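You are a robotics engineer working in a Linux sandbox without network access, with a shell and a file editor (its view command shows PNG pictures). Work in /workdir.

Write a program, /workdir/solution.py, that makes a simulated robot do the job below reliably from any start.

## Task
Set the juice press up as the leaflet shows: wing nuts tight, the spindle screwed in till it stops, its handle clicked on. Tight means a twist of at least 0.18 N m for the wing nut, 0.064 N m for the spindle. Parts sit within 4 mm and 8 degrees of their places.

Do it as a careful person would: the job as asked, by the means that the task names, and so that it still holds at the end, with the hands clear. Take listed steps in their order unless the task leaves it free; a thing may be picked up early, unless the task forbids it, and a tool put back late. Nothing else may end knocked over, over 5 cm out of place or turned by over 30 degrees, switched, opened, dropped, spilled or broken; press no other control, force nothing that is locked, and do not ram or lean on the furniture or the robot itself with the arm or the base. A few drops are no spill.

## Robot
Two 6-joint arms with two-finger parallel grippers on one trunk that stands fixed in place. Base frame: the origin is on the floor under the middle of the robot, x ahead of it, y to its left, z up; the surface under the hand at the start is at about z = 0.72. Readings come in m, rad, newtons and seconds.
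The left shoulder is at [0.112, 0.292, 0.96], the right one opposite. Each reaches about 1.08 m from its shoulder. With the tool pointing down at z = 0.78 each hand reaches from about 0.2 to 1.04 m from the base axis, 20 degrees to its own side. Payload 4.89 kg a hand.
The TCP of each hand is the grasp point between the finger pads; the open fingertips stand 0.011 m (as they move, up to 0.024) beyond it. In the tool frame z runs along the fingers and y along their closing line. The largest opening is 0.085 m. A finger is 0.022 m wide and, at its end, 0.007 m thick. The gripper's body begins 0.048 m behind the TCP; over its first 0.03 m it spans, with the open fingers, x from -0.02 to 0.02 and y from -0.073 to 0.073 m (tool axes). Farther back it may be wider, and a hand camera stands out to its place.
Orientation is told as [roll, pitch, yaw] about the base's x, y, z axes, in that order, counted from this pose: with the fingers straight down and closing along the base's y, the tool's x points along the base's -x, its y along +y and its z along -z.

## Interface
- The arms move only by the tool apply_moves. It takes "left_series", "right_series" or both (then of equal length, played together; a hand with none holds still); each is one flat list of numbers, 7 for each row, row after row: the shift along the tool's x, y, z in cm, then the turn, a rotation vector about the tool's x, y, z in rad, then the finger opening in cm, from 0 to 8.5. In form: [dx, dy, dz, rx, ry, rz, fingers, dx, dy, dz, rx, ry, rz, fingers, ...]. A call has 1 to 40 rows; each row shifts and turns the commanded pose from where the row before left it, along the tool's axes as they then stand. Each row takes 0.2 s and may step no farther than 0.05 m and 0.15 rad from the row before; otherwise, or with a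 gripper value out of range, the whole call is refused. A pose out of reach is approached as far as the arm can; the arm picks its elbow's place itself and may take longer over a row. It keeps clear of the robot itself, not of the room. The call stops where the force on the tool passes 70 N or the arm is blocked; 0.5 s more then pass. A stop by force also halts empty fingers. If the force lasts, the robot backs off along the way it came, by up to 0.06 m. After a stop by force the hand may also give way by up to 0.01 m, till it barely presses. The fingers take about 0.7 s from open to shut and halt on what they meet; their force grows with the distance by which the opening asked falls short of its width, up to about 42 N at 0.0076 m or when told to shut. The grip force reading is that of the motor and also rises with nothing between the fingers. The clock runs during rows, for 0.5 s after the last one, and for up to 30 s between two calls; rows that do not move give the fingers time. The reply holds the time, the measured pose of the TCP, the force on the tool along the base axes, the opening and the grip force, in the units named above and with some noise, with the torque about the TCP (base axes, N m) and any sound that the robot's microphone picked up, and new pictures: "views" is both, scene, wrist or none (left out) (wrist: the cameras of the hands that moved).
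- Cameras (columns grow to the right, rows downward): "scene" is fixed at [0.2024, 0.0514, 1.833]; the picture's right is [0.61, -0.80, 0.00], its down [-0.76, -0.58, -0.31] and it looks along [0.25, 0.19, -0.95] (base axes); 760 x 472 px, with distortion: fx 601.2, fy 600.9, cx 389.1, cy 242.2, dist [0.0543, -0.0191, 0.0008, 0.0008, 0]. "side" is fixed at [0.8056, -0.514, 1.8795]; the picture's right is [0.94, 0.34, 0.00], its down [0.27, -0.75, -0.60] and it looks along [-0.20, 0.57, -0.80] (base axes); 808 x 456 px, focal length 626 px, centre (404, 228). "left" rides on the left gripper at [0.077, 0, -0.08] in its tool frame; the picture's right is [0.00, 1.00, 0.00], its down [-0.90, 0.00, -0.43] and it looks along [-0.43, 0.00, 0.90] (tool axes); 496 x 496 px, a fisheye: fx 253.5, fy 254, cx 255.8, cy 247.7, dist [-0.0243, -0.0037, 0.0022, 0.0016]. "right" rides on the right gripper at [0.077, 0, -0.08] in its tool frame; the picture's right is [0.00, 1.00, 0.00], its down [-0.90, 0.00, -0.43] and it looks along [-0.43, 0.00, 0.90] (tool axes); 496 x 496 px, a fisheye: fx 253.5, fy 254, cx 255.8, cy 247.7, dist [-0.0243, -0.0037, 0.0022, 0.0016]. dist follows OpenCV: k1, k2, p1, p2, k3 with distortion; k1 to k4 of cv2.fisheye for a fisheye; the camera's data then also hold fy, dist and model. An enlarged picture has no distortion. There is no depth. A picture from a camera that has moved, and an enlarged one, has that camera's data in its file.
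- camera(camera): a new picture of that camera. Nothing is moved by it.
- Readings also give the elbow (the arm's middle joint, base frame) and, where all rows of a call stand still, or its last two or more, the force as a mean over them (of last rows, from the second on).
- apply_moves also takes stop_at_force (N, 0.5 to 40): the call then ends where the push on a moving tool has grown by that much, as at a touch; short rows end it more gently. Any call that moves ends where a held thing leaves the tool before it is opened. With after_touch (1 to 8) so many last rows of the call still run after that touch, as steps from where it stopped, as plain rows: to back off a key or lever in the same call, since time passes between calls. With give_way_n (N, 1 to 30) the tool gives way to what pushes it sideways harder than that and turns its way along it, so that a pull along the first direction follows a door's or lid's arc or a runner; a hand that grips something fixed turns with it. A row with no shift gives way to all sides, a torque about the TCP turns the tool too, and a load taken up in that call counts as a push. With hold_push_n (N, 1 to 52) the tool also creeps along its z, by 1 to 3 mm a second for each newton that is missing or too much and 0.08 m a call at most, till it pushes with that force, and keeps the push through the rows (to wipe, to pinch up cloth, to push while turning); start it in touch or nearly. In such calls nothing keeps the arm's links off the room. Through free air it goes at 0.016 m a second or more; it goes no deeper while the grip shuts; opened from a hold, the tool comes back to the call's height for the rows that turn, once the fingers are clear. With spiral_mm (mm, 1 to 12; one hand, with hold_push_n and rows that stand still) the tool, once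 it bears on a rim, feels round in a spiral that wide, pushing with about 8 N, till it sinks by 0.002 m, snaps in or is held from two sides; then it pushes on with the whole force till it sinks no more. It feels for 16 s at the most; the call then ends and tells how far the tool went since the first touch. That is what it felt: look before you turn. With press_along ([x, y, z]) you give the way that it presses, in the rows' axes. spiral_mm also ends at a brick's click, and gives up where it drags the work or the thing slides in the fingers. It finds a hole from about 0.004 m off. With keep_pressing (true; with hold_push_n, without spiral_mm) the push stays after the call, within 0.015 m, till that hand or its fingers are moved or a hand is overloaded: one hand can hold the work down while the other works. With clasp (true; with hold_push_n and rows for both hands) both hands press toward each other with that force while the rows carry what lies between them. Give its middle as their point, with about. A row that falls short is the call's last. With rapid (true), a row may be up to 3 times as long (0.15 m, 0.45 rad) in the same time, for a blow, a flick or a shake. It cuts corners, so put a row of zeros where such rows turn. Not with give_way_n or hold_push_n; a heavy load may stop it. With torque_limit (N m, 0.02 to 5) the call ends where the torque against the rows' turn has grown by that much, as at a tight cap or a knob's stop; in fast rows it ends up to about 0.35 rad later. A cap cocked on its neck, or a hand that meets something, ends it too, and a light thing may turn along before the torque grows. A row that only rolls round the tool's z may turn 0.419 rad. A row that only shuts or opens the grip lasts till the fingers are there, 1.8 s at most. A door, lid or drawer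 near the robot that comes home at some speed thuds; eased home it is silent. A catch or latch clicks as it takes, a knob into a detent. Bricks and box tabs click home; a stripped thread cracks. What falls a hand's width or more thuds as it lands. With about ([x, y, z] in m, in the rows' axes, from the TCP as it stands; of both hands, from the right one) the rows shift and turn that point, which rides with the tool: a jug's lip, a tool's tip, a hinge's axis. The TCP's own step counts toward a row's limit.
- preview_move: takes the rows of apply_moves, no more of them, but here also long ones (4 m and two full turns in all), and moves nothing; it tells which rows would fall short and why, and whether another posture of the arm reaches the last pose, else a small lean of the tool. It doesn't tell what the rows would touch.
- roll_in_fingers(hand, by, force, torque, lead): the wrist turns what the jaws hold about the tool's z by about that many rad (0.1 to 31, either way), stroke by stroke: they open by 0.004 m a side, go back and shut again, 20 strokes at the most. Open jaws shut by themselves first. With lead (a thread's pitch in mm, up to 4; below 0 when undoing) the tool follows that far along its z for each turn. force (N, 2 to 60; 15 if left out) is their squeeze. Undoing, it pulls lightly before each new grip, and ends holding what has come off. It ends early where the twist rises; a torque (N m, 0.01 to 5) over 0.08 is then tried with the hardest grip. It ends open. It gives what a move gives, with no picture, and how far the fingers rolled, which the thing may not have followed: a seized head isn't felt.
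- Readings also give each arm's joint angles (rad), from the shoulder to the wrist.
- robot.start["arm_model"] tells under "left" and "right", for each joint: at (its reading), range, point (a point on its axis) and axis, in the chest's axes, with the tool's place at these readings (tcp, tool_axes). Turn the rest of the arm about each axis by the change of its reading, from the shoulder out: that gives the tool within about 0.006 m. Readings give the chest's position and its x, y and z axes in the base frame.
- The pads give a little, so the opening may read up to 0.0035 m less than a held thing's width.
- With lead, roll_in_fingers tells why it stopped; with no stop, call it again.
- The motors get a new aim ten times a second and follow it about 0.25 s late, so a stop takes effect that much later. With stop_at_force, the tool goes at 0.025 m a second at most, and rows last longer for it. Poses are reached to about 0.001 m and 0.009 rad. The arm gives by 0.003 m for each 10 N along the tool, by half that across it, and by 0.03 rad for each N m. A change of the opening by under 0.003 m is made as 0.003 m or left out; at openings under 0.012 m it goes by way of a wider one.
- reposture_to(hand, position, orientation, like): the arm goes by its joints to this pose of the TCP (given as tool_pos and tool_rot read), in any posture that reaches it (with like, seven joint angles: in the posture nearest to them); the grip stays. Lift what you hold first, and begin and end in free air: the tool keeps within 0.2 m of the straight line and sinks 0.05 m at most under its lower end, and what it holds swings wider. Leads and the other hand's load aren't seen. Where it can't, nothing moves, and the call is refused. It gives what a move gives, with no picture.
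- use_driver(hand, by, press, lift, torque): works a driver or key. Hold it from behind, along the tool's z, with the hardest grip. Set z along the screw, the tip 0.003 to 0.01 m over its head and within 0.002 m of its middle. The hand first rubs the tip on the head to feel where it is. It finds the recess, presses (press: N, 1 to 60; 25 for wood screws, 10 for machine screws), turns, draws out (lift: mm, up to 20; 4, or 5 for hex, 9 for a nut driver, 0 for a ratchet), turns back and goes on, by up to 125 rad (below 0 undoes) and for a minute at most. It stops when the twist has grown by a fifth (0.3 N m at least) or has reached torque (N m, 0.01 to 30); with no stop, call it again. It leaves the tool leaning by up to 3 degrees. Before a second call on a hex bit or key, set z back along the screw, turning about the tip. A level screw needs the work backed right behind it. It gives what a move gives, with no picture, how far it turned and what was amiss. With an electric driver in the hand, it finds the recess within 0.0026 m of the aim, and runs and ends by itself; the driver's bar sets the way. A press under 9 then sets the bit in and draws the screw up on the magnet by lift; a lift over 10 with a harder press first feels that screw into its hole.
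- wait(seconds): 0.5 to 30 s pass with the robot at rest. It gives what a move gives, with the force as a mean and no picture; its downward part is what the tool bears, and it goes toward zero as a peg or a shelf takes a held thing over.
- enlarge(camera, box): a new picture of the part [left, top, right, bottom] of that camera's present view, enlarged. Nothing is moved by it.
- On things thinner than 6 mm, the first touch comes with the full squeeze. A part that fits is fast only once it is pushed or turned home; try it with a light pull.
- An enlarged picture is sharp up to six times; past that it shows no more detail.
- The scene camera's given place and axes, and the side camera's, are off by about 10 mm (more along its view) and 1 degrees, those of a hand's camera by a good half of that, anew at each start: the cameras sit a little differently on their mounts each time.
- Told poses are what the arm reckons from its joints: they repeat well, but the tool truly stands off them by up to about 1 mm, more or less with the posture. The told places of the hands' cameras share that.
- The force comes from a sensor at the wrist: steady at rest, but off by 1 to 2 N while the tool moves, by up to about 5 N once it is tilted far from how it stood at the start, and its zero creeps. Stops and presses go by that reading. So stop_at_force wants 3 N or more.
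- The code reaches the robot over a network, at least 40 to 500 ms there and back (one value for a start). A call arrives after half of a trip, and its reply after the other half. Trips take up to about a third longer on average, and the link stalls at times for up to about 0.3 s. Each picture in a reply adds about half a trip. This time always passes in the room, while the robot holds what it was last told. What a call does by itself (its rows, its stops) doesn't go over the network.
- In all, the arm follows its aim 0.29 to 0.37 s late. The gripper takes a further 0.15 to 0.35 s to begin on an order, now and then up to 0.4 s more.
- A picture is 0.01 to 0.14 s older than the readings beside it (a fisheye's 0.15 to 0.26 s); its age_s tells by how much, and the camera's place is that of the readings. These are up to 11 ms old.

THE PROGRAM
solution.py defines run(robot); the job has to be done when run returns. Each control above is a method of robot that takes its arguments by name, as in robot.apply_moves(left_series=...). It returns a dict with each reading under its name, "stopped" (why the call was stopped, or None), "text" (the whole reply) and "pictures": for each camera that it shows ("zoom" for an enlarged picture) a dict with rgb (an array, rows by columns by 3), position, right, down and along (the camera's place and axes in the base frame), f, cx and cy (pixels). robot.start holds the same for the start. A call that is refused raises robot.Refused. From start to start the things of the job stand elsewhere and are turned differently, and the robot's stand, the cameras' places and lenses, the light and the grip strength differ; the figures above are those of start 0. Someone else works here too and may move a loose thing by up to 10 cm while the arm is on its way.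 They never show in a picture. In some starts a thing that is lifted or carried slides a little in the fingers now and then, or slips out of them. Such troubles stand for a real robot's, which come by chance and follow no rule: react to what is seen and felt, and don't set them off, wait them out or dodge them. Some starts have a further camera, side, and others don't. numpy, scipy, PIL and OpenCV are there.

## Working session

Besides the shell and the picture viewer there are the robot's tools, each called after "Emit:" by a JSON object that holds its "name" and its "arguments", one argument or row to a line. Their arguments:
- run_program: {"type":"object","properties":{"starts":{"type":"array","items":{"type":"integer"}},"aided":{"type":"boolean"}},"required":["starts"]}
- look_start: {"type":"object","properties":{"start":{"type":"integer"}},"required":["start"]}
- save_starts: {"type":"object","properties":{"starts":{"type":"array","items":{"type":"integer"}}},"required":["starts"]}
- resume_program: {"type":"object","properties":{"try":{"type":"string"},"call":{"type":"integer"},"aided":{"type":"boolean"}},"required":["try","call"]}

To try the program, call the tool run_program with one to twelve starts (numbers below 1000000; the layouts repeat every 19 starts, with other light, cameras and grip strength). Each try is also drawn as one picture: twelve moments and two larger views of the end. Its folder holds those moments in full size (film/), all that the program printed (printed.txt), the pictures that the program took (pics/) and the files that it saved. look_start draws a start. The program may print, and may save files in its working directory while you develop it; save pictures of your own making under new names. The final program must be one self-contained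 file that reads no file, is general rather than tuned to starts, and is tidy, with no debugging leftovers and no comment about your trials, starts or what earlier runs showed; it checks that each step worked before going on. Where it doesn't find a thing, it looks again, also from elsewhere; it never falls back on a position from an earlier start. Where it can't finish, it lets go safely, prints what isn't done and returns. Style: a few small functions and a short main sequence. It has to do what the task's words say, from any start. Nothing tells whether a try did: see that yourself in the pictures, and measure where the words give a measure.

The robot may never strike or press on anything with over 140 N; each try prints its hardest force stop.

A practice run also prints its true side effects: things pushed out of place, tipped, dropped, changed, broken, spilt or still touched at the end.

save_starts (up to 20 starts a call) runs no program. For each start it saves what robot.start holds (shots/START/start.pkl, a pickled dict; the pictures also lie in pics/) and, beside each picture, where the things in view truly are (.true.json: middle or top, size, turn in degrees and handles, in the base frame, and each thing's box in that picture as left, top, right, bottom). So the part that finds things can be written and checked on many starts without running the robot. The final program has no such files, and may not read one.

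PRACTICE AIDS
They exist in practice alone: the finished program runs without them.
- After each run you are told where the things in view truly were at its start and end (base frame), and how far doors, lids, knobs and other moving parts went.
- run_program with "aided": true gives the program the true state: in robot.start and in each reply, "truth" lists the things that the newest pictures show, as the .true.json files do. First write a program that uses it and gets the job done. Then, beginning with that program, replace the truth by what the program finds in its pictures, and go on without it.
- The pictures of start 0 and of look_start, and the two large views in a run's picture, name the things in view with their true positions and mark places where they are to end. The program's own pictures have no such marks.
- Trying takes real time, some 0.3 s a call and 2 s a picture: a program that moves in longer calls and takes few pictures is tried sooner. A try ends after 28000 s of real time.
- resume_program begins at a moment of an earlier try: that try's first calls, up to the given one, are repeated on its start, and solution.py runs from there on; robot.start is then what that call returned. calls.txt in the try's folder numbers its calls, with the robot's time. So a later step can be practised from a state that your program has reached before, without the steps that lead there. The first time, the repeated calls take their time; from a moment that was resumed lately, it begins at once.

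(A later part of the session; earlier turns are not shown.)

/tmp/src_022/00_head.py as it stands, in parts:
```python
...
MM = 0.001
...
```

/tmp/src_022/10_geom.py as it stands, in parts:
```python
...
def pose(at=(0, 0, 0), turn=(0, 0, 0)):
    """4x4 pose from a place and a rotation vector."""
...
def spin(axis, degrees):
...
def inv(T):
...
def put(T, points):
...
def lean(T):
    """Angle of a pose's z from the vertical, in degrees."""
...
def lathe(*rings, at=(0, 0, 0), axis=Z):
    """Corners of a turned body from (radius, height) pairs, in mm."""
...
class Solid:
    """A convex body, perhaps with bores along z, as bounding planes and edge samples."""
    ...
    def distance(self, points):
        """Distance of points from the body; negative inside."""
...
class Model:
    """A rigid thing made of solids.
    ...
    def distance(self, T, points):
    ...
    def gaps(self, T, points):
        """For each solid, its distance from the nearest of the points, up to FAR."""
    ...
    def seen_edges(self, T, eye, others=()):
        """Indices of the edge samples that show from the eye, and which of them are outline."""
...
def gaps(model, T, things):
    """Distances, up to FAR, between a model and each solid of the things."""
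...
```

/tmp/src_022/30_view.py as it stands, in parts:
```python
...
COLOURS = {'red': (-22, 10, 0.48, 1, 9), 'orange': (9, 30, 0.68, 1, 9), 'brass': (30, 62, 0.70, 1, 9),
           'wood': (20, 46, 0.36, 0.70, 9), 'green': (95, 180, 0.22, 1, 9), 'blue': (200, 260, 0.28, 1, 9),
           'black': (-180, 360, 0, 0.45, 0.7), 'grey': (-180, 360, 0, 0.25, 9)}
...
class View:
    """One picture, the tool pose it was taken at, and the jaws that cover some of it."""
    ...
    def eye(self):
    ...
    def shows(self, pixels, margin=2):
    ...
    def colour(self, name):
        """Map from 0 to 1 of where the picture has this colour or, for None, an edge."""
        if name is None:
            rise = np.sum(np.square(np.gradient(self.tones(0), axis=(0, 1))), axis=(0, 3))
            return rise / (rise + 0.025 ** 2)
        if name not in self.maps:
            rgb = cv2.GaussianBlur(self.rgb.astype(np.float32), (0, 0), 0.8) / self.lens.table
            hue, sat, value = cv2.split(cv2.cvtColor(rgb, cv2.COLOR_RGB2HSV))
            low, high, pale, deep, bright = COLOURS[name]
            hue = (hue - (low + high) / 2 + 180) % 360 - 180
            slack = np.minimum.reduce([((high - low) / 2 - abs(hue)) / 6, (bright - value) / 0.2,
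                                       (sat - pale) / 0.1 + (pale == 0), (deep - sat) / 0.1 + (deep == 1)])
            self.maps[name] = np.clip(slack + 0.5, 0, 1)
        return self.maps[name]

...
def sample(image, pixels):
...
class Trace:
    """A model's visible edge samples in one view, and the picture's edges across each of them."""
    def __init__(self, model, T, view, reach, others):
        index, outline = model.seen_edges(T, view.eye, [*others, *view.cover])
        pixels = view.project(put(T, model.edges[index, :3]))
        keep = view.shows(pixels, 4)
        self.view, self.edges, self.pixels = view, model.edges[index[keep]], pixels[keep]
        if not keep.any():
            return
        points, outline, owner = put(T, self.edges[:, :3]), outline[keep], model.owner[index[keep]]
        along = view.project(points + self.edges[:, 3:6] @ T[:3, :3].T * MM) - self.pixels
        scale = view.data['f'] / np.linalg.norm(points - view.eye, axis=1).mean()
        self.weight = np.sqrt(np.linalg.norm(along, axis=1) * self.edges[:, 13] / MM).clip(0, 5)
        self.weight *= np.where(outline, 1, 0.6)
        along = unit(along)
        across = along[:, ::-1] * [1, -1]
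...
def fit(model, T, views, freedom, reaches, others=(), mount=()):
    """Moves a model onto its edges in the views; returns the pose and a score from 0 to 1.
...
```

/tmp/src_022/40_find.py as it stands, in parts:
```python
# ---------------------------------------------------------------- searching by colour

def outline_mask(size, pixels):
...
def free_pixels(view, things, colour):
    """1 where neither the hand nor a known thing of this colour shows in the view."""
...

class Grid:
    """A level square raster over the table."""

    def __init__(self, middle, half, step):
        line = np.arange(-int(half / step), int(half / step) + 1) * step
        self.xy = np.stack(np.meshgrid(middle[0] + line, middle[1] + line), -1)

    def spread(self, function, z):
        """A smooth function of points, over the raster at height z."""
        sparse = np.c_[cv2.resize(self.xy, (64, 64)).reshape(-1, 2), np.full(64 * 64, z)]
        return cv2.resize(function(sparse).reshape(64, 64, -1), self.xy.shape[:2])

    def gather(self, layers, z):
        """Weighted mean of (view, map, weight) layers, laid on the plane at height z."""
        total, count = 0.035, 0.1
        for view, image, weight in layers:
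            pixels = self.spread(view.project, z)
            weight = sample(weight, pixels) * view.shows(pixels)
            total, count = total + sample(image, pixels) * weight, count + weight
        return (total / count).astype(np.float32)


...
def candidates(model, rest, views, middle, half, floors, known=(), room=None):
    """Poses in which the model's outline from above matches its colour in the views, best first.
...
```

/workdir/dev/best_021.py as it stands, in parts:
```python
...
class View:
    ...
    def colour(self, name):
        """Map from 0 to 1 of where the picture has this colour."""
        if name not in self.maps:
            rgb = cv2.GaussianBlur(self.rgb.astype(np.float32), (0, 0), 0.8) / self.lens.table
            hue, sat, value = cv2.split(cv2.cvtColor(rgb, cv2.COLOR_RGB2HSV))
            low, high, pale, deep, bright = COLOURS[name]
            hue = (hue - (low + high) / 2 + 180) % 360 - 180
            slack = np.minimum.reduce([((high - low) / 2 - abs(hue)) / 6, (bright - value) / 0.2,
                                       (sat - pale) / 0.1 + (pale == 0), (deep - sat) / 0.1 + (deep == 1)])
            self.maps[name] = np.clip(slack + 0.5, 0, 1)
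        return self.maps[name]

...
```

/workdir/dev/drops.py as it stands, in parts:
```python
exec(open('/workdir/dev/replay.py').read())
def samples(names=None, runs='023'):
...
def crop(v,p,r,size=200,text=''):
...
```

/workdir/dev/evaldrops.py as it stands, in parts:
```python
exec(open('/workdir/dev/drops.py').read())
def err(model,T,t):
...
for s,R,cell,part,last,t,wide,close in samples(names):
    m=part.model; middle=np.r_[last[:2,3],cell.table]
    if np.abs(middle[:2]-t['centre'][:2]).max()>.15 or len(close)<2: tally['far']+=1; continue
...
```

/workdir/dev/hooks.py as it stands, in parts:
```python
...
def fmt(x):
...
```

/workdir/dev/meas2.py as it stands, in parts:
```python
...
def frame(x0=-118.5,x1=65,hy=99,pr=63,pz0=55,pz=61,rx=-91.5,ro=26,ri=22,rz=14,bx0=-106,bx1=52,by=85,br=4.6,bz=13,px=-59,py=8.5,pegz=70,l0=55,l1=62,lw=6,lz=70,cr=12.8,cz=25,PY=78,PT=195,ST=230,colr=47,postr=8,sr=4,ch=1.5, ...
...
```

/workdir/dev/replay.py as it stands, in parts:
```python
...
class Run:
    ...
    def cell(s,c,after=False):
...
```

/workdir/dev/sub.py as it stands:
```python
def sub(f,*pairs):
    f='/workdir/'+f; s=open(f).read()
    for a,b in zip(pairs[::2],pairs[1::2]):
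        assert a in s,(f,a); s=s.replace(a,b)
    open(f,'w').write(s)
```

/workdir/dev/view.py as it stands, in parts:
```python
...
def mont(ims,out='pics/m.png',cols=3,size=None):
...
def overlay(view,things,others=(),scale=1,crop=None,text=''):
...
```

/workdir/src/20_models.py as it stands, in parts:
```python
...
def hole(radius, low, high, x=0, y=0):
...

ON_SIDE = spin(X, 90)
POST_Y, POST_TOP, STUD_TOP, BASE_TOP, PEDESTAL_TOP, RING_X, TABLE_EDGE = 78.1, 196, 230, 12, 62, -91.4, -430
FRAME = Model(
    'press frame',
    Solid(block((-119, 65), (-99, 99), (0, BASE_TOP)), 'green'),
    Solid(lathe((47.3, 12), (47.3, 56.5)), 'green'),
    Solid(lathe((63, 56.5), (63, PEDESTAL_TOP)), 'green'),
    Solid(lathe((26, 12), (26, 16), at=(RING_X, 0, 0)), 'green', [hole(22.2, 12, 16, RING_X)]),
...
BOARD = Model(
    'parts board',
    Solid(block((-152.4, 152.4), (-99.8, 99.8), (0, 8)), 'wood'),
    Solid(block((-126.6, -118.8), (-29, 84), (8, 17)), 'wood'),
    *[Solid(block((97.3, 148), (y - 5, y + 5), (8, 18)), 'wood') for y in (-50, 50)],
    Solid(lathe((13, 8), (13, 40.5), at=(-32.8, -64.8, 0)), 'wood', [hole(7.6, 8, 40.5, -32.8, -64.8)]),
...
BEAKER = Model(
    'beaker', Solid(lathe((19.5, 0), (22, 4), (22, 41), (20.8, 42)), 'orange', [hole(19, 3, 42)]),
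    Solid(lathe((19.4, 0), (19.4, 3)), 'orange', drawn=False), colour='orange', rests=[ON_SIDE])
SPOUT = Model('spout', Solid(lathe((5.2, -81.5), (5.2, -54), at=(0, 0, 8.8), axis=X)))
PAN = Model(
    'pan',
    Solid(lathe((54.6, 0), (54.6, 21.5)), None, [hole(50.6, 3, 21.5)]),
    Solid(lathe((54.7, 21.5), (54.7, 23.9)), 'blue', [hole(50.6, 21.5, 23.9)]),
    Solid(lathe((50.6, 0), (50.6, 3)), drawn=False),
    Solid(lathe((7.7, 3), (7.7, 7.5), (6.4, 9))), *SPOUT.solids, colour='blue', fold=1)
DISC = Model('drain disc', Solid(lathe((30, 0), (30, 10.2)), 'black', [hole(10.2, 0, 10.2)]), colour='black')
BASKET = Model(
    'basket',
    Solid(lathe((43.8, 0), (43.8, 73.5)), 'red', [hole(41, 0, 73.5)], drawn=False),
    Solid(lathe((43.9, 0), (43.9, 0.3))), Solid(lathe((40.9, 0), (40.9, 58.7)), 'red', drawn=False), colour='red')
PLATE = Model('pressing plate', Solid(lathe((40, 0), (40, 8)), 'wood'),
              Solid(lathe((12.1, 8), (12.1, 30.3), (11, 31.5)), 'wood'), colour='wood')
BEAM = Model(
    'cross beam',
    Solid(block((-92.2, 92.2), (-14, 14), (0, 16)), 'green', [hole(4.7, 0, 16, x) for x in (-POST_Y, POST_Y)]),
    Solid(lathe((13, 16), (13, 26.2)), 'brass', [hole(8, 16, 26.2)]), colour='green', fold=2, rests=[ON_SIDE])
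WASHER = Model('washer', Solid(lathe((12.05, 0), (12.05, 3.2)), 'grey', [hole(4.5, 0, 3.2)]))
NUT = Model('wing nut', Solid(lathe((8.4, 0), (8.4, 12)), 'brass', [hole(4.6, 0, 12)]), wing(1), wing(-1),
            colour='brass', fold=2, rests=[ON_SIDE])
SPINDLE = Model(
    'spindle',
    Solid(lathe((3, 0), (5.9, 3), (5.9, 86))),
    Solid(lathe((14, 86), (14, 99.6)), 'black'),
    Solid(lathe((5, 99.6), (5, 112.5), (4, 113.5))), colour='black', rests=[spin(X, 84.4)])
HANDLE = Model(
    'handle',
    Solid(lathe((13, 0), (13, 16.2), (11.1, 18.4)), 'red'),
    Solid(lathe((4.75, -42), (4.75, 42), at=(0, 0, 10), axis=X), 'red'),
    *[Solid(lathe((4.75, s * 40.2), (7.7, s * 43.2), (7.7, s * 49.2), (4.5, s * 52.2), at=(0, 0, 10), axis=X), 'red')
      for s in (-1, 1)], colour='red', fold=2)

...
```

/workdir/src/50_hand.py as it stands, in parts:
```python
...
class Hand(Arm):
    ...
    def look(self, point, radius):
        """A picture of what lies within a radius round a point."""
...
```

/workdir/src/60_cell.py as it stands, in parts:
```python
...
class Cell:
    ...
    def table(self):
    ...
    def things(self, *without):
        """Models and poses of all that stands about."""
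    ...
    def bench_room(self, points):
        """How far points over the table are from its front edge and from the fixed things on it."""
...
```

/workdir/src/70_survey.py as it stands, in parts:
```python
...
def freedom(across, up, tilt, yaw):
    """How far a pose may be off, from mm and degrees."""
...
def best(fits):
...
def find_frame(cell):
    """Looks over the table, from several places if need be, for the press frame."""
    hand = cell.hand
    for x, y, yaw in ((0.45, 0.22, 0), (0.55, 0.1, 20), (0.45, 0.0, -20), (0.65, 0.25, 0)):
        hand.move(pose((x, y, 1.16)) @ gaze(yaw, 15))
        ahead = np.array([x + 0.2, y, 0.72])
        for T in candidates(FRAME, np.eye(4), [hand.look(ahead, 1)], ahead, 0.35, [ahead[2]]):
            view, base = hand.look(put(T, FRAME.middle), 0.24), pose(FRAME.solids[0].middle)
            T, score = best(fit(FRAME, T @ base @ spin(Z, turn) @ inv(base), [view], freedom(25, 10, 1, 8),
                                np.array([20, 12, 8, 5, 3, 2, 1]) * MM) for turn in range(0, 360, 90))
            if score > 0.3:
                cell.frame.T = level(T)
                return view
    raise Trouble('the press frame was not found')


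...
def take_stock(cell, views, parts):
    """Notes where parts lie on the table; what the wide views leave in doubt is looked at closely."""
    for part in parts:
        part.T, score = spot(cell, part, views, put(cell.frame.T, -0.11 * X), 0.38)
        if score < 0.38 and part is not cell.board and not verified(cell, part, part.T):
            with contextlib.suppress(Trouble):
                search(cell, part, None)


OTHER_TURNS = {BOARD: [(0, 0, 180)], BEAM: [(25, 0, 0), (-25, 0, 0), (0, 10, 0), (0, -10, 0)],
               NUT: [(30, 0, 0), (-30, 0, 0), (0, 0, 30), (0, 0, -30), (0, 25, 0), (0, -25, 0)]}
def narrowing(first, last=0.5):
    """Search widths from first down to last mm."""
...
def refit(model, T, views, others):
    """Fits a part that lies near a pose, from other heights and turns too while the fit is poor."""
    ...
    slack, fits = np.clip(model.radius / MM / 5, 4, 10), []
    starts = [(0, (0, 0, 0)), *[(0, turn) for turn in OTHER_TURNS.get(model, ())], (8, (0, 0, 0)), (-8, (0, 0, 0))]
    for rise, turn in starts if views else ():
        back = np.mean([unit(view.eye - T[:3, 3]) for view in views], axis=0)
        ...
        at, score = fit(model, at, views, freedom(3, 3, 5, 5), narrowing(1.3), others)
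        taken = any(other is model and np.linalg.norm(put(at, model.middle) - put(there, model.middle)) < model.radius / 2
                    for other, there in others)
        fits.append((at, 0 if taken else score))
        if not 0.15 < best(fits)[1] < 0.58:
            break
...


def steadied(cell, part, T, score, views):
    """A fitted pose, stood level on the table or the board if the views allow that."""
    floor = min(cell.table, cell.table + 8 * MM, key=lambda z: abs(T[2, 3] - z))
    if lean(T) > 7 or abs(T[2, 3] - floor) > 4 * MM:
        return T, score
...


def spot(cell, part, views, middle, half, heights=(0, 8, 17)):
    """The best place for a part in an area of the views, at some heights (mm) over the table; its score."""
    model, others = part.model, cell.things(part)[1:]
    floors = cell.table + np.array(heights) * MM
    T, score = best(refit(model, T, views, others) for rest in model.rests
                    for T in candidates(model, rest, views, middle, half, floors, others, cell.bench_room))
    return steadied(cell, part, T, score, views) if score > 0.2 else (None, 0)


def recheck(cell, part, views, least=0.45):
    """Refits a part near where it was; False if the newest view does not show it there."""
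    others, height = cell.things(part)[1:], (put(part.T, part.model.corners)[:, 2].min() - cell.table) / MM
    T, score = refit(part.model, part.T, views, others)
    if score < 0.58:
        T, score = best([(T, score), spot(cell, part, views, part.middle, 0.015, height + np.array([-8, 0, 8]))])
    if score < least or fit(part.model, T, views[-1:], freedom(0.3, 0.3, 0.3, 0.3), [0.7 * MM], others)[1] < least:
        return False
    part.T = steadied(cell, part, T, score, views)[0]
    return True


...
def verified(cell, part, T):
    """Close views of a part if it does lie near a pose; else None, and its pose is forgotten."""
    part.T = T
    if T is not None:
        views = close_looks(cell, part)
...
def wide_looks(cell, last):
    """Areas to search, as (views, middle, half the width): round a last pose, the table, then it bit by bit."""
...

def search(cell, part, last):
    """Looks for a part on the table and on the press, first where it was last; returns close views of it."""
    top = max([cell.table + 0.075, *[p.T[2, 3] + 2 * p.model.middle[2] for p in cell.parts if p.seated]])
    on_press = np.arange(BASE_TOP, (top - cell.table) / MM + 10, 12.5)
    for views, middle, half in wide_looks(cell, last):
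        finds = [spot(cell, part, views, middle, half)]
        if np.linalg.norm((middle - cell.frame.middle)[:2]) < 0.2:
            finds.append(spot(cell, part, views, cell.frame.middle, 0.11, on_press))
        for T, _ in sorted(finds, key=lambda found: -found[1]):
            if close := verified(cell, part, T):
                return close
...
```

```bash
cd /workdir; python - <<'E'
exec(open('/workdir/dev/sub.py').read())
s=open('src/40_find.py').read()
a=s.index('class Grid:'); 
s=s[:a].replace('searching by colour','searching by colour and outline')+'''def grain(image):
    """The direction of the edge at each pixel, as a vector of the doubled angle, no longer than 1."""
    dy, dx = np.gradient(np.atleast_3d(image), axis=(0, 1))
    xx, yy, xy = ((a * b).sum(2) for a, b in ((dx, dx), (dy, dy), (dx, dy)))
    return np.dstack([xx - yy, 2 * xy]) / (xx + yy + 0.03 ** 2)[..., None]


class Grid:
    """A level square raster over the table."""

    def __init__(self, middle, half, step):
        line = np.arange(-int(half / step), int(half / step) + 1) * step
        self.step, self.xy = step, np.stack(np.meshgrid(middle[0] + line, middle[1] + line), -1)

    def spread(self, function, z):
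        """A smooth function of points, over the raster at height z."""
        sparse = np.c_[cv2.resize(self.xy, (64, 64)).reshape(-1, 2), np.full(64 * 64, z)]
        return cv2.resize(function(sparse).reshape(64, 64, -1), self.xy.shape[:2])

    def gather(self, views, weights, colour, z):
        """Where the views show a colour, and their grain, laid on the plane at height z."""
        total, count = np.array([0.035, 0, 0]), 0.1
        for view, weight in zip(views, weights):
            pixels = self.spread(view.project, z)
            weight = (sample(weight, pixels) * view.shows(pixels))[..., None]
            tones = sample(view.tones(int(self.step > 2 * MM)), pixels)
            total = total + np.dstack([sample(view.colour(colour or 'grey'), pixels), grain(tones)]) * weight
            count = count + weight
        return (total / count).astype(np.float32)


def template(model, T, step):
    """Weights for a gathered raster that answer to the model as seen from above, and the height it shows at."""
    half = int((model.radius + 8 * MM) / step)
    size, middle = (2 * half + 1,) * 2, put(T, model.middle)[:2]
    paint, height, palette = np.zeros(size), np.zeros(size), [0, *COLOURS, None]
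    for solid in sorted(model.solids, key=lambda s: put(T, s.corners)[:, 2].max()):
        mask = outline_mask(size, (put(T, solid.corners)[:, :2] - middle) / step + half)
        for bore in solid.bore_corners if abs(T[2, 2]) > 0.9 else ():
            mask &= ~outline_mask(size, (put(T, bore)[:, :2] - middle) / step + half)
        paint[mask] = palette.index(solid.colour)
        height[mask] = (put(T, solid.corners)[:, 2].max() * 2 + put(T, solid.middle)[2]) / 3
    own = np.uint8(paint == palette.index(model.colour)) * bool(model.colour)
    ring = cv2.dilate(own, np.ones((2 * int(np.ceil(5 * MM / step)) + 1,) * 2, np.uint8)) - own
    edges = cv2.GaussianBlur(grain(paint), (0, 0), 0.8)
    weights = np.dstack([own / (own.sum() + 1) - 0.7 * ring / (ring.sum() + 1), edges / np.hypot(*edges.T).sum()])
    return weights.astype(np.float32), np.median(height[own > 0] if own.any() else height[paint > 0])


def resting(model, rest, floor):
    """The pose in which the model lies in this turn with its middle over the origin."""
    x, y, _ = put(rest, model.middle)
    return pose((-x, -y, floor - put(rest, model.corners)[:, 2].min())) @ rest


def matches(model, rest, views, middle, half, floors, known=()):
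    """Poses in which the model's look from above matches the views, with how well, best first."""
    grid, found = Grid(middle, half + model.radius, np.clip(model.radius / 18, 1.4 * MM, 4 * MM)), []
    weights = [free_pixels(view, known, model.colour) for view in views]
    sweep = 360 if abs(rest[2, 2]) < 0.99 else 360 // model.fold if model.fold and model is not PAN else 1
    turns = [spin(Z, a) for a in range(0, sweep, 12)]
    templates = [template(model, turn @ resting(model, rest, 0), grid.step) for turn in turns]
    for floor in floors:
        image = grid.gather(views, weights, model.colour, floor + templates[0][1])
        for turn, (kernel, _) in zip(turns, templates):
            match = sum(cv2.filter2D(image[..., k], -1, kernel[..., k]) for k in range(3))
            peaks = np.argwhere((match == cv2.dilate(match, np.ones((9, 9)))) & (match > 0.15))
            found += [(pose((*grid.xy[i, j], 0)) @ turn @ resting(model, rest, floor), match[i, j])
                      for i, j in sorted(peaks, key=lambda peak: -match[tuple(peak)])[:8]]
    return sorted(found, key=lambda match: -match[1])


def distinct(model, found, count=4):
    """The best few of some matches that differ from each other in place or in the way they lie."""
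    poses, found = [], sorted(found, key=lambda match: -match[1])
    for T, match in found:
        if len(poses) < count and match > 0.6 * found[0][1] and not any(
                np.linalg.norm(put(T - other, model.middle)[:2]) < min(model.radius, 0.06)
                and T[:3, 2] @ other[:3, 2] > 0.6 for other in poses):
            poses.append(T)
    return poses


'''
open('src/40_find.py','w').write(s)
sub('src/30_view.py','''        """Map from 0 to 1 of where the picture has this colour or, for None, an edge."""
        if name is None:
            rise = np.sum(np.square(np.gradient(self.tones(0), axis=(0, 1))), axis=(0, 3))
            return rise / (rise + 0.025 ** 2)
''','''        """Map from 0 to 1 of where the picture has this colour."""
''')
sub('src/20_models.py','''    'beaker', Solid(lathe((19.5, 0), (22, 4), (22, 41), (20.8, 42)), 'orange', [hole(19, 3, 42)]),
    Solid(lathe((19.4, 0), (19.4, 3)), 'orange', drawn=False), colour='orange', rests=[ON_SIDE])''',
'''    'beaker', Solid(lathe((19.7, 0), (22.1, 42.4)), 'orange', [hole(18.9, 3, 42.4)]),
    Solid(lathe((19.4, 0), (19.4, 3)), 'orange', drawn=False), colour='orange', rests=[spin(X, 87), OVER])''',
'ON_SIDE = spin(X, 90)','ON_SIDE, OVER = spin(X, 90), spin(X, 180)',
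'''    Solid(lathe((3, 0), (5.9, 3), (5.9, 86))),
    Solid(lathe((14, 86), (14, 99.6)), 'black'),
    Solid(lathe((5, 99.6), (5, 112.5), (4, 113.5))), colour='black', rests=[spin(X, 84.4)])''',
'''    Solid(lathe((3.6, 0), (4.85, 1.5), (4.85, 29.5))), Solid(lathe((5.5, 29.5), (5.5, 85.7))),
    Solid(lathe((12.9, 85.7), (13.9, 86.7), (13.9, 100.7), (12.9, 101.7)), 'black'),
    Solid(lathe((5, 101.7), (5, 113))), colour='black', rests=[spin(X, 84.4)])''',
"*SPOUT.solids, colour='blue', fold=1)","*SPOUT.solids,\n    colour='blue', fold=1, rests=[OVER])",
"""'red', drawn=False), colour='red')""","""'red', drawn=False),
    colour='red', rests=[ON_SIDE, OVER])""",
"(11, 31.5)), 'wood'), colour='wood')","(11, 31.5)), 'wood'), colour='wood', rests=[spin(X, 140)])",
"[hole(4.5, 0, 3.2)]))","[hole(4.5, 0, 3.2)]), rests=[ON_SIDE])",
"(11.1, 18.4)), 'red'),","(11.1, 18.4)), 'red', [hole(5.6, 0, 12)]),\n    Solid(lathe((5.7, 12), (5.7, 18.4)), 'red', drawn=False),",
"colour='red', fold=2)","colour='red', fold=2, rests=[OVER, ON_SIDE])",
"colour='green', fold=2, rests=[ON_SIDE])","colour='green', fold=2, rests=[ON_SIDE])")
sub('src/70_survey.py','''        for T in candidates(FRAME, np.eye(4), [hand.look(ahead, 1)], ahead, 0.35, [ahead[2]]):''',
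'''        for T in distinct(FRAME, matches(FRAME, np.eye(4), [hand.look(ahead, 1)], ahead, 0.35, [ahead[2]])):''',
'''    starts = [(0, (0, 0, 0)), *[(0, turn) for turn in OTHER_TURNS.get(model, ())], (8, (0, 0, 0)), (-8, (0, 0, 0))]
''','''    turns = OTHER_TURNS.get(model, [(25, 0, 0), (-25, 0, 0), (0, 25, 0), (0, -25, 0)])
    starts = [(0, (0, 0, 0)), *[(0, turn) for turn in turns], (8, (0, 0, 0)), (-8, (0, 0, 0))]
''',
'''        taken = any(other is model and np.linalg.norm(put(at, model.middle) - put(there, model.middle)) < model.radius / 2
                    for other, there in others)
        fits.append((at, 0 if taken else score))
''','''        taken = any(other is model and np.linalg.norm(put(at, model.middle) - put(there, model.middle)) < model.radius / 2
                    for other, there in others)
        fits.append((at, 0 if taken else score))
''',
'''def spot(cell, part, views, middle, half, heights=(0, 8, 17)):
    """The best place for a part in an area of the views, at some heights (mm) over the table; its score."""
    model, others = part.model, cell.things(part)[1:]
    floors = cell.table + np.array(heights) * MM
    T, score = best(refit(model, T, views, others) for rest in model.rests
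                    for T in candidates(model, rest, views, middle, half, floors, others, cell.bench_room))
    return steadied(cell, part, T, score, views) if score > 0.2 else (None, 0)
''','''def oddness(cell, part, T):
    """A cost for a pose that lies inside other things or hangs in the air."""
    gap = gaps(part.model, T, cell.things(part)).min() / MM
    return 0.02 * max(-gap - 3, 0) + 0.008 * max(gap - 3, 0)


def evidence(cell, part, T, score, views):
    """How much speaks for a fitted pose: the more edges it explains, the better."""
    shown = sum(Trace(part.model, T, view, MM, cell.things(part)[1:]).weight.sum() for view in views)
    return (score - 0.2 - oddness(cell, part, T)) * np.sqrt(shown)


def spot(cell, part, views, middle, half, heights=(0, 8, 17)):
    """Fits of a part in an area of the views, at some heights (mm) over the table."""
    model, others, fits = part.model, cell.things(part)[1:], []
    floors = cell.table + np.array(heights) * MM
    for rest in model.rests if part.lost or model in (BEAM, NUT) else model.rests[:1]:
        found = [(T, match - oddness(cell, part, T)) for T, match in matches(model, rest, views, middle, half, floors, others)[:90]
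                 if cell.bench_room(np.array([put(T, model.middle)])) > 5 * MM]
        fits += [refit(model, T, views, others) for T in distinct(model, found)]
    return fits


def likeliest(cell, part, fits, views):
    """Of some fits, the one with the most evidence, and its score."""
    T, score = max([(T, score) for T, score in fits if score > 0.2], default=(None, 0),
                   key=lambda found: evidence(cell, part, *found, views))
    return steadied(cell, part, T, score, views) if score else (None, 0)
''',
'''    T, score = refit(part.model, part.T, views, others)
    if score < 0.58:
        T, score = best([(T, score), spot(cell, part, views, part.middle, 0.015, height + np.array([-8, 0, 8]))])
''','''    fits = [refit(part.model, part.T, views, others)]
    if fits[0][1] < 0.58 or part.lost:
        fits += spot(cell, part, views, part.middle, 0.015, height + np.array([-8, 0, 8]))
    T, score = likeliest(cell, part, fits, views)
''','''    part.T = steadied(cell, part, T, score, views)[0]
''','''    part.T = T
''','def recheck(cell, part, views, least=0.45):','def recheck(cell, part, views, least=0.42):',
'''        part.T, score = spot(cell, part, views, put(cell.frame.T, -0.11 * X), 0.38)
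''','''        part.T, score = likeliest(cell, part, spot(cell, part, views, put(cell.frame.T, -0.11 * X), 0.38), views)
''',
'''def search(cell, part, last):
    """Looks for a part on the table and on the press, first where it was last; returns close views of it."""
    top = max([cell.table + 0.075, *[p.T[2, 3] + 2 * p.model.middle[2] for p in cell.parts if p.seated]])
    on_press = np.arange(BASE_TOP, (top - cell.table) / MM + 10, 12.5)
    for views, middle, half in wide_looks(cell, last):
        finds = [spot(cell, part, views, middle, half)]
        if np.linalg.norm((middle - cell.frame.middle)[:2]) < 0.2:
            finds.append(spot(cell, part, views, cell.frame.middle, 0.11, on_press))
        for T, _ in sorted(finds, key=lambda found: -found[1]):
''','''def sightings(cell, part, views, middle, half):
    """Where a part most likely lies in an area, on the table and on the press; the better one first."""
    finds = [spot(cell, part, views, middle, half)]
    if np.linalg.norm((middle - cell.frame.middle)[:2]) < half + 0.1:
        top = max([cell.table + 0.075, *[p.T[2, 3] + 2 * p.model.middle[2] for p in cell.parts if p.seated]])
        finds.append(spot(cell, part, views, cell.frame.middle, 0.11, np.arange(BASE_TOP, (top - cell.table) / MM + 10, 12.5)))
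    return sorted((likeliest(cell, part, fits, views) for fits in finds), key=lambda found: -found[1])


def search(cell, part, last):
    """Looks for a part, first round where it was last; returns close views of it."""
    for area in wide_looks(cell, last):
        for T, _ in sightings(cell, part, *area):
''')
sub('src/30_view.py','''        self.view, self.edges, self.pixels = view, model.edges[index[keep]], pixels[keep]
''','''        self.view, self.edges, self.pixels, self.weight = view, model.edges[index[keep]], pixels[keep], np.zeros(0)
''')
sub('dev/evaldrops.py','m=part.model; middle','part.lost=True; m=part.model; middle')
E
export OMP_NUM_THREADS=1 OPENBLAS_NUM_THREADS=1; timeout 575 python dev/evaldrops.py spindle beaker handle
```

```text
1 spindle tilt 90 wrong rank [0] [0.44 0.29] e [4. 4.] sc 0.43
spindle 0.51/0.52 0.48/0.52 0.46/0.51 0.50/0.43 0.38/0.43 0.44/0.49 0.45/0.50 0.51/0.55 0.46/0.51
handle 0.67/0.75 0.65/0.61 0.67/0.68 0.64/0.64 0.63/0.53 0.64/0.72 0.69/0.75 0.71/0.74 0.71/0.75 0.75/0.76
beaker 0.63/0.66 0.56/0.60 0.61/0.56 0.53/0.51 0.54/0.57 0.58/0.68 0.61/0.61 0.65/0.75 0.71/0.78 0.70/0.76
{'ok': 29, 'wrong': 1, 'far': 3} cpu 257
```

```bash
cd /workdir; export OMP_NUM_THREADS=1 OPENBLAS_NUM_THREADS=1; timeout 575 python dev/evaldrops.py beam disc plate washer nut pan basket
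```

```text
1 washer tilt 90 miss rank [] [0.61 0.38] e [0 0] sc 0.00
12 washer tilt 90 miss rank [] [0.86] e [0 0] sc 0.00
2 basket tilt 0 wrong rank [0] [0.67 0.67] e [  2. 176.] sc 0.63
24 basket tilt 0 wrong rank [0] [0.72 0.33] e [  4. 176.] sc 0.56
25 basket tilt 0 wrong rank [0] [0.67] e [  2. 177.] sc 0.56
25 washer tilt 0 miss rank [] [0.55 0.43] e [0 0] sc 0.00
27 basket tilt 8 wrong rank [0] [0.76 0.64] e [  3. 165.] sc 0.62
3 washer tilt 8 miss rank [] [0.59 0.59] e [0 0] sc 0.00
7 basket tilt 10 wrong rank [0] [0.71 0.67] e [  2. 159.] sc 0.69
9 washer tilt 180 wrong rank [0] [0.88 0.88] e [4. 0.] sc 0.58
cross beam 0.71/0.68 0.65/0.70 0.67/0.65 0.60/0.70 0.61/0.67 0.65/0.66 0.59/0.66 0.64/0.62 0.75/0.73 0.70/0.74
drain disc 0.71/0.75 0.74/0.78 0.59/0.60* 0.67/0.50 0.65/0.69 0.72/0.68 0.75/0.78 0.64/0.70 0.68/0.73 0.73/0.78 0.54/0.58
pressing plate 0.76/0.73 0.74/0.71 0.70/0.67 0.66/0.67 0.62/0.55 0.69/0.69 0.70/0.71 0.69/0.65 0.59/0.59
washer 0.87/0.79* 0.76/0.84* 0.73/0.61 0.81/0.78 0.90/0.75 0.91/0.86
wing nut 0.50/0.61 0.56/0.69 0.51/0.60 0.45/0.55 0.49/0.55 0.59/0.77
pan 0.75/0.66 0.72/0.67 0.77/0.70 0.75/0.66 0.76/0.64 0.70/0.57
basket 0.61/0.65
{'ok': 49, 'far': 8, 'miss': 4, 'wrong': 6} cpu 313
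```

View /workdir/pics/m.png

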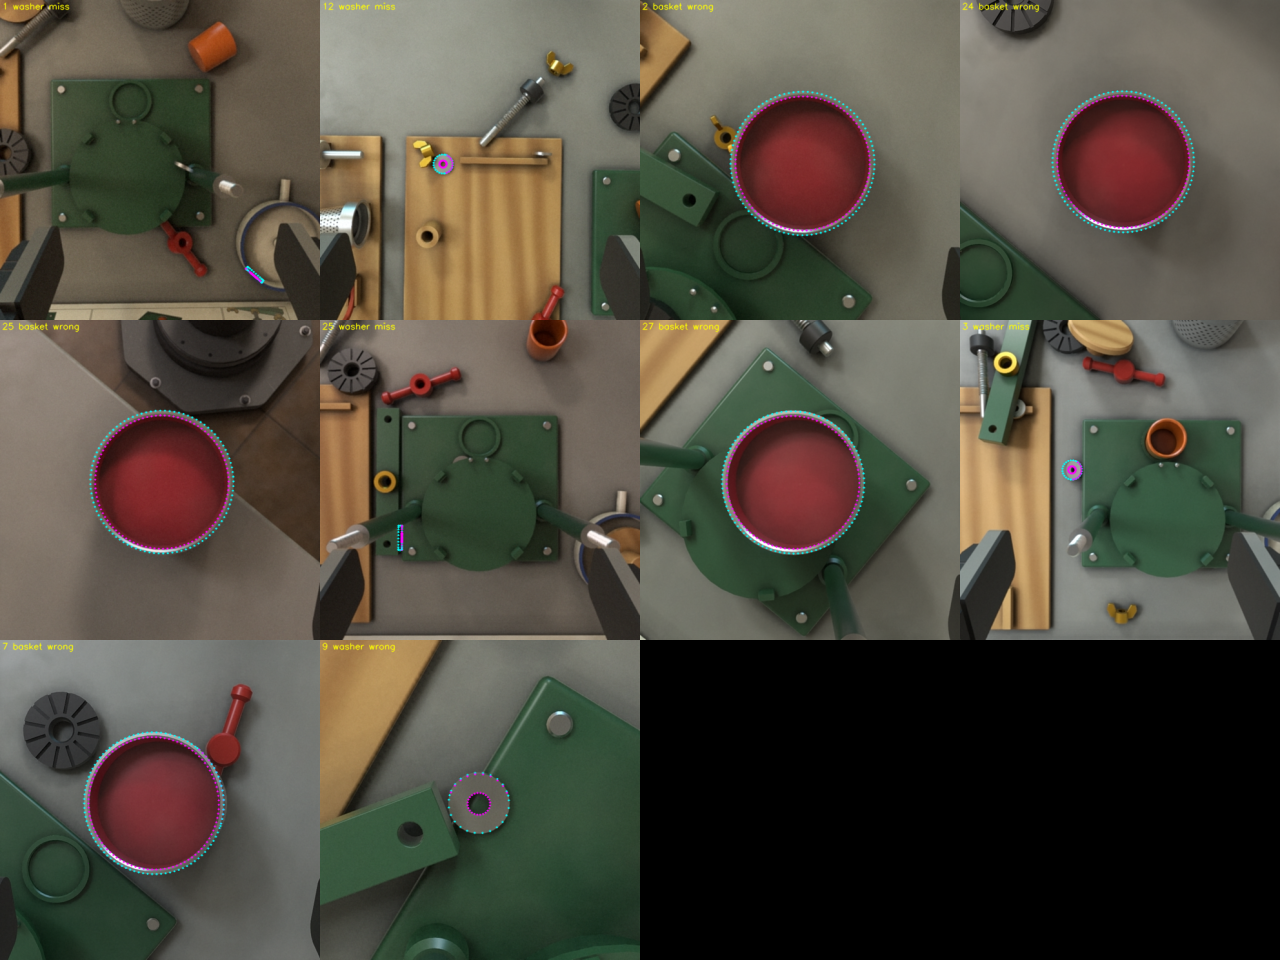

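```bash
cd /workdir; export OMP_NUM_THREADS=1 OPENBLAS_NUM_THREADS=1; python - <<'E'
exec(open('/workdir/dev/sub.py').read())
sub('src/20_models.py',"colour='red', rests=[ON_SIDE, OVER])","colour='red', rests=[ON_SIDE])")
sub('src/70_survey.py','''    """A fitted pose, stood level on the table or the board if the views allow that."""
    floor = min(cell.table, cell.table + 8 * MM, key=lambda z: abs(T[2, 3] - z))
''','''    """A fitted pose, stood level on the table, the board or the frame's base if the views allow that."""
    under = np.array([[*T[:2, 3], cell.table + 4 * MM]])
    floor = cell.table + max([0, *[model.solids[0].corners[:, 2].max() for model, at in cell.things(part)
                                   if model in (FRAME, BOARD) and model.distance(at, under) < 0]])
''')
E
cat > /tmp/a.py <<'E'
exec(open('/workdir/dev/drops.py').read())
ims=[]
for s,R,cell,part,last,t,wide,close in samples(('washer','basket','pan','plate')):
    m=part.model; c=np.array(t['centre'])
    if len(close)<2 or not (m is WASHER and (20<t['tilt']<100 or s in ('3','25')) or m is not WASHER and t['tilt']>60): continue
    part.lost=True; f=sightings(cell,part,close,c,.05)[0]; part.T=f[0]
    print(s,m.name,t['tilt'],R.fmt(f[0]),round(f[1],2),f[0] is not None and ((put(f[0],(m.corners.min(0)+m.corners.max(0))/2)-c)*1e3).round(1))
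    for v in close:
        v2=View(dict(v.data,rgb=overlay(v,[(m,f[0])] if f[0] is not None else [])),v.lens,85); ims.append(crop(v2,c,m.radius+.015,210,f'{s}'))
mont(ims,cols=6)
E
python /tmp/a.py
```

```text
0 basket 180 <-241.8,91.4,-2.9 l7.0 y0> 0.24 [ 3.8  6.9 -2.7]
0 pan 180 <201.5,302.0,22.6 l179.7 y-158> 0.64 [ 0.   0.4 -0.7]
1 washer 90 <81.5,62.0,19.9 l7.1 y0> 0.41 [ 92.4   2.5 -52.6]
1 pan 180 <32.7,198.0,22.8 l179.2 y1> 0.6 [ 1.4  1.3 -1.1]
12 washer 90 <-194.9,-202.4,30.9 l70.6 y137> 0.31 [-54.7 -33.7  11.4]
2 washer 22 <-163.2,-223.1,12.2 l17.2 y-1> 0.83 [ 0.4  0.6 -0.5]
2 pan 175 <-1.8,5.4,89.7 l173.6 y-16> 0.67 [ 0.1  0.2 -0.9]
25 washer 0 <-70.1,11.9,3.3 l88.0 y-61> 0.54 [-14.8  32.1  -9.5]
3 pressing plate 140 <-223.9,-73.4,30.4 l139.2 y44> 0.65 [ 1.3 -0.4 -0.6]
3 washer 8 <-129.8,-220.7,21.5 l98.7 y-176> 0.58 [  0.8 -39.4   2.3]
7 pressing plate 140 <-141.7,310.5,31.3 l139.5 y-109> 0.63 [-1.   1.6  0.4]
9 basket 90 <-97.2,72.9,44.5 l52.2 y180> 0.57 [105.  121.6  22.8]
```

View /workdir/pics/m.png

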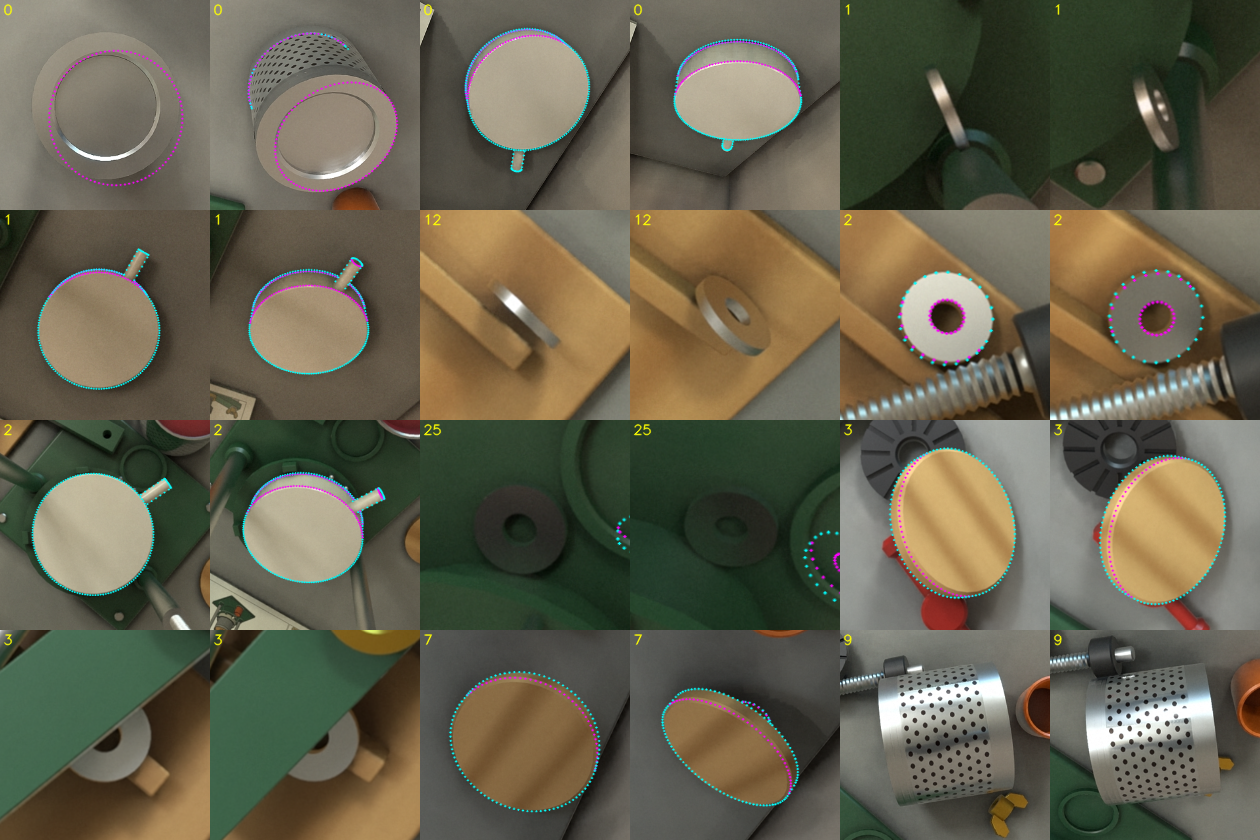

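```bash
cd /workdir; export OMP_NUM_THREADS=1 OPENBLAS_NUM_THREADS=1; sed -i "s/\[hole(4.5, 0, 3.2)\]), rests=\[ON_SIDE\])/[hole(4.5, 0, 3.2)]))/" src/20_models.py; cat > /tmp/a.py <<'E'
exec(open('/workdir/dev/drops.py').read())
def basket(p):
    return Model('basket',Solid(lathe((p[0],p[3]),(p[0],p[1])),None,[hole(p[2],0,p[1])]),Solid(lathe((p[2],0),(p[2],p[1])),'red',[hole(p[2]-.1,0,p[1])],drawn=False),Solid(lathe((40.9, 0), (40.9, 58.7)), 'red', drawn=False),colour='red')
def basket(p):
    return Model('basket',Solid(lathe((p[0],p[3]),(p[0],p[1])),None,[hole(p[2],0,p[1])]),Solid(lathe((40.9, 0), (40.9, 58.7)), 'red', drawn=False),colour='red')
S=[]
for s,R,cell,part,last,t,wide,close in samples(('basket',)):
    if not close: continue
    m=basket([43.6,74,41,0]); c=np.array(t['centre'])
    T=best(fit(m,pose(c)@spin(Z,a)@spin(X,t['tilt'])@pose(-m.middle),close,freedom(1,1,1,5),narrowing(3,1.3),cell.things(part)[1:]) for a in range(0,360,10 if t['tilt']%180 else 360))[0]
    S.append((T,close,t,cell.things(part)[1:]))
print([s[2]['tilt'] for s in S])
def scores(m): return [fit(m,T,v,freedom(1,1,2,2),narrowing(1.3,.5),o) for T,v,t,o in S]
def show(m):
    F=scores(m); print(np.array([f[1] for f in F])); print(np.array([(put(f[0],m.middle)-s[2]['centre'])*1e3 for f,s in zip(F,S)]).T.round(1),np.array([lean(f[0])-s[2]['tilt'] for f,s in zip(F,S)]))
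show(BASKET); p=[43.6,74,41,0]
cur=np.mean([f[1] for f in scores(basket(p))])
for step in (.6,.3,.15):
    for i in range(len(p)):
        for sg in (1,-1):
            while True:
                q=list(p); q[i]+=sg*step; sc=np.mean([f[1] for f in scores(basket(q))])
                if sc<=cur: break
                p,cur=q,sc
print(p); show(basket(p))
E
timeout 570 python /tmp/a.py
```

```text
[180, 0, 0, 0, 8, 0, 10, 90]
[0.47 0.67 0.52 0.69 0.71 0.64 0.78 0.75]
[[-0.2  0.5 -0.7  1.2  1.2  1.1 -0.4 -1.5]
 [ 0.3  0.3  1.6 -1.1  0.1  0.4  0.7  0.3]
 [ 2.1 -0.8  0.9 -0.3 -0.7 -0.7 -0.5  0.3]] [-0.19  0.22  0.46  0.24 -0.09  0.56  0.4  -0.37]
[44.2, 75.19999999999999, 41, 0]
[0.38 0.66 0.51 0.61 0.74 0.6  0.73 0.68]
[[-0.2  0.3 -1.   1.1  1.4  0.8 -0.  -0.9]
 [ 0.4  0.2  1.2 -1.3  0.1  0.1  0.8 -0.2]
 [ 0.8 -1.4  0.2 -1.  -1.3 -1.3 -0.9  0.2]] [-0.39  0.23  0.55  0.27 -0.22  0.14  0.3  -0.03]
```

```bash
cd /workdir; export OMP_NUM_THREADS=1 OPENBLAS_NUM_THREADS=1; cat > /tmp/a.py <<'E'
exec(open('/workdir/dev/drops.py').read())
for s,R,cell,part,last,t,wide,close in samples(('basket',)):
    if s!='9': continue
    m=part.model; c=np.array(t['centre']); part.lost=True; print(t['yaw'],(put(inv(R.F),c)*1e3).round())
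    others=cell.things(part)[1:]
    f=matches(m,ON_SIDE,close,c,.05,cell.table+np.array([0,8,17])*MM,others)
    for T,x in f[:8]: print(((put(T,m.middle)-c)*1e3).round(),T[:3,2].round(2),round(x,2),round(oddness(cell,part,T),2))
    for T in distinct(m,[(T,x-oddness(cell,part,T)) for T,x in f]):
        A,sc=refit(m,T,close,others); print('fit',((put(A,m.middle)-c)*1e3).round(),A[:3,2].round(2),round(sc,2),evidence(cell,part,A,sc,close))
    print([(R.fmt(T),round(x,2)) for T,x in sightings(cell,part,close,c,.05)])
E
timeout 570 python /tmp/a.py
```

```text
-130.0 [-202.  -20.   44.]
[105. 105.   8.] [ 0. -1.  0.] 0.51 0.02
[105. 102.   8.] [0. 1. 0.] 0.51 0.02
[102. 105.   8.] [ 0.21 -0.98  0.  ] 0.4 0.02
[ 99. 102.   8.] [-0.21  0.98  0.  ] 0.38 0.02
[105.  96.  17.] [0. 1. 0.] 0.37 0.0
[105. 105.   8.] [0.21 0.98 0.  ] 0.36 0.02
[ 99. 105.  17.] [0.99 0.1  0.  ] 0.35 0.0
[105. 105.   8.] [-0.21 -0.98  0.  ] 0.34 0.02
fit [105. 105.   7.] [-0.03 -1.   -0.03] 0.02 -2.6956072574797987
fit [105. 122.  23.] [0.   0.79 0.61] 0.57 4.236307353382661
fit [101. 112.  23.] [ 1.   -0.   -0.02] 0.06 -3.3094212971882118
fit [100. 112.  20.] [-1.   -0.04  0.02] 0.02 -2.3204800822437215
[('<-97.2,72.9,44.5 l52.2 y180>', np.float64(0.57))]
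```

```bash
cd /workdir; export OMP_NUM_THREADS=1 OPENBLAS_NUM_THREADS=1; python - <<'E'
exec(open('/workdir/dev/sub.py').read())
sub('src/40_find.py','''def template(model, T, step):
    """Weights for a gathered raster that answer to the model as seen from above, and the height it shows at."""
''','''def template(model, T, step):
    """Weights for a gathered raster that answer to the model as seen from above."""
''','''    paint, height, palette = np.zeros(size), np.zeros(size), [0, *COLOURS, None]''','''    paint, palette = np.zeros(size), [0, *COLOURS, None]''',
'''        height[mask] = (put(T, solid.corners)[:, 2].max() * 2 + put(T, solid.middle)[2]) / 3
''','',
'''    weights = np.dstack([own / (own.sum() + 1) - 0.7 * ring / (ring.sum() + 1), edges / np.hypot(*edges.T).sum()])
    return weights.astype(np.float32), np.median(height[own > 0] if own.any() else height[paint > 0])
''','''    return np.float32(np.dstack([own / (own.sum() + 1) - 0.7 * ring / (ring.sum() + 1), edges / np.hypot(*edges.T).sum()]))
''','''    turns = [spin(Z, a) for a in range(0, sweep, 12)]
    templates = [template(model, turn @ resting(model, rest, 0), grid.step) for turn in turns]
    for floor in floors:
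        image = grid.gather(views, weights, model.colour, floor + templates[0][1])
        for turn, (kernel, _) in zip(turns, templates):
            match = sum(cv2.filter2D(image[..., k], -1, kernel[..., k]) for k in range(3))
            peaks = np.argwhere((match == cv2.dilate(match, np.ones((9, 9)))) & (match > 0.15))
            found += [(pose((*grid.xy[i, j], 0)) @ turn @ resting(model, rest, floor), match[i, j])
''','''    poses = [spin(Z, a) @ resting(model, rest, 0) for a in range(0, sweep, 12)]
    kernels = [template(model, T, grid.step) for T in poses]
    edges = model.edges[model.seen_edges(poses[0], Z)[0]]
    height = np.average(put(poses[0], edges[:, :3])[:, 2], weights=edges[:, 13])
    for floor in floors:
        image = grid.gather(views, weights, model.colour, floor + height)
        for T, kernel in zip(poses, kernels):
            match = sum(cv2.filter2D(image[..., k], -1, kernel[..., k], borderType=cv2.BORDER_CONSTANT) for k in range(3))
            peaks = np.argwhere((match == cv2.dilate(match, np.ones((9, 9)))) & (match > 0.15))
            found += [(pose((*grid.xy[i, j], floor)) @ T, match[i, j])
''')
E
python /tmp/a.py; python - <<'E'
exec(open('/workdir/dev/replay.py').read())
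for m in (FRAME,BOARD,BEAM,PAN,BASKET,PLATE,BEAKER,DISC,SPINDLE,HANDLE,NUT,WASHER):
    o=[]
    for r in m.rests:
        T=resting(m,r,0); e=m.edges[m.seen_edges(T,Z)[0]]; o.append(np.average(put(T,e[:,:3])[:,2],weights=e[:,13])*1e3)
    print(m.name,np.round(o),end='; ')
E
```

```text
-130.0 [-202.  -20.   44.]
[-3.  3. -0.] [-0.74 -0.67  0.  ] 0.27 0.13
[-3.  3. -0.] [0.74 0.67 0.  ] 0.25 0.14
[ 3. -6. -0.] [0.59 0.81 0.  ] 0.23 0.3
[-3.  3. -0.] [-0.59 -0.81  0.  ] 0.23 0.08
[-6. -3. 17.] [ 0.74 -0.67  0.  ] 0.23 0.1
[-13.  32.  -0.] [ 0.21 -0.98  0.  ] 0.23 0.23
[-16.  29.   8.] [ 0.21 -0.98  0.  ] 0.23 0.25
[ 3. -6.  8.] [0.59 0.81 0.  ] 0.22 0.17
fit [65. 30. -6.] [-0.17 -0.97 -0.18] 0.11 -4.582657472676608
fit [ 57. -80.  19.] [-0.48 -0.88  0.02] 0.1 -1.6669642391289656
fit [-69.  92.  19.] [ 0.46 -0.88 -0.13] 0.03 -2.5001778265505523
fit [-59. -70. -16.] [-0.66 -0.43  0.62] 0.25 -7.8212301215839535
[('<-237.2,-74.1,5.1 l51.9 y-54>', np.float64(0.25))]
press frame [67.]; parts board [13.]; cross beam [18. 27.]; pan [21. 23.]; basket [74. 72.]; pressing plate [16. 35.]; beaker [42. 23. 20.]; drain disc [10.]; spindle [103.  15.]; handle [14. 13. 16.]; wing nut [16. 11.]; washer [3.]; 
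```

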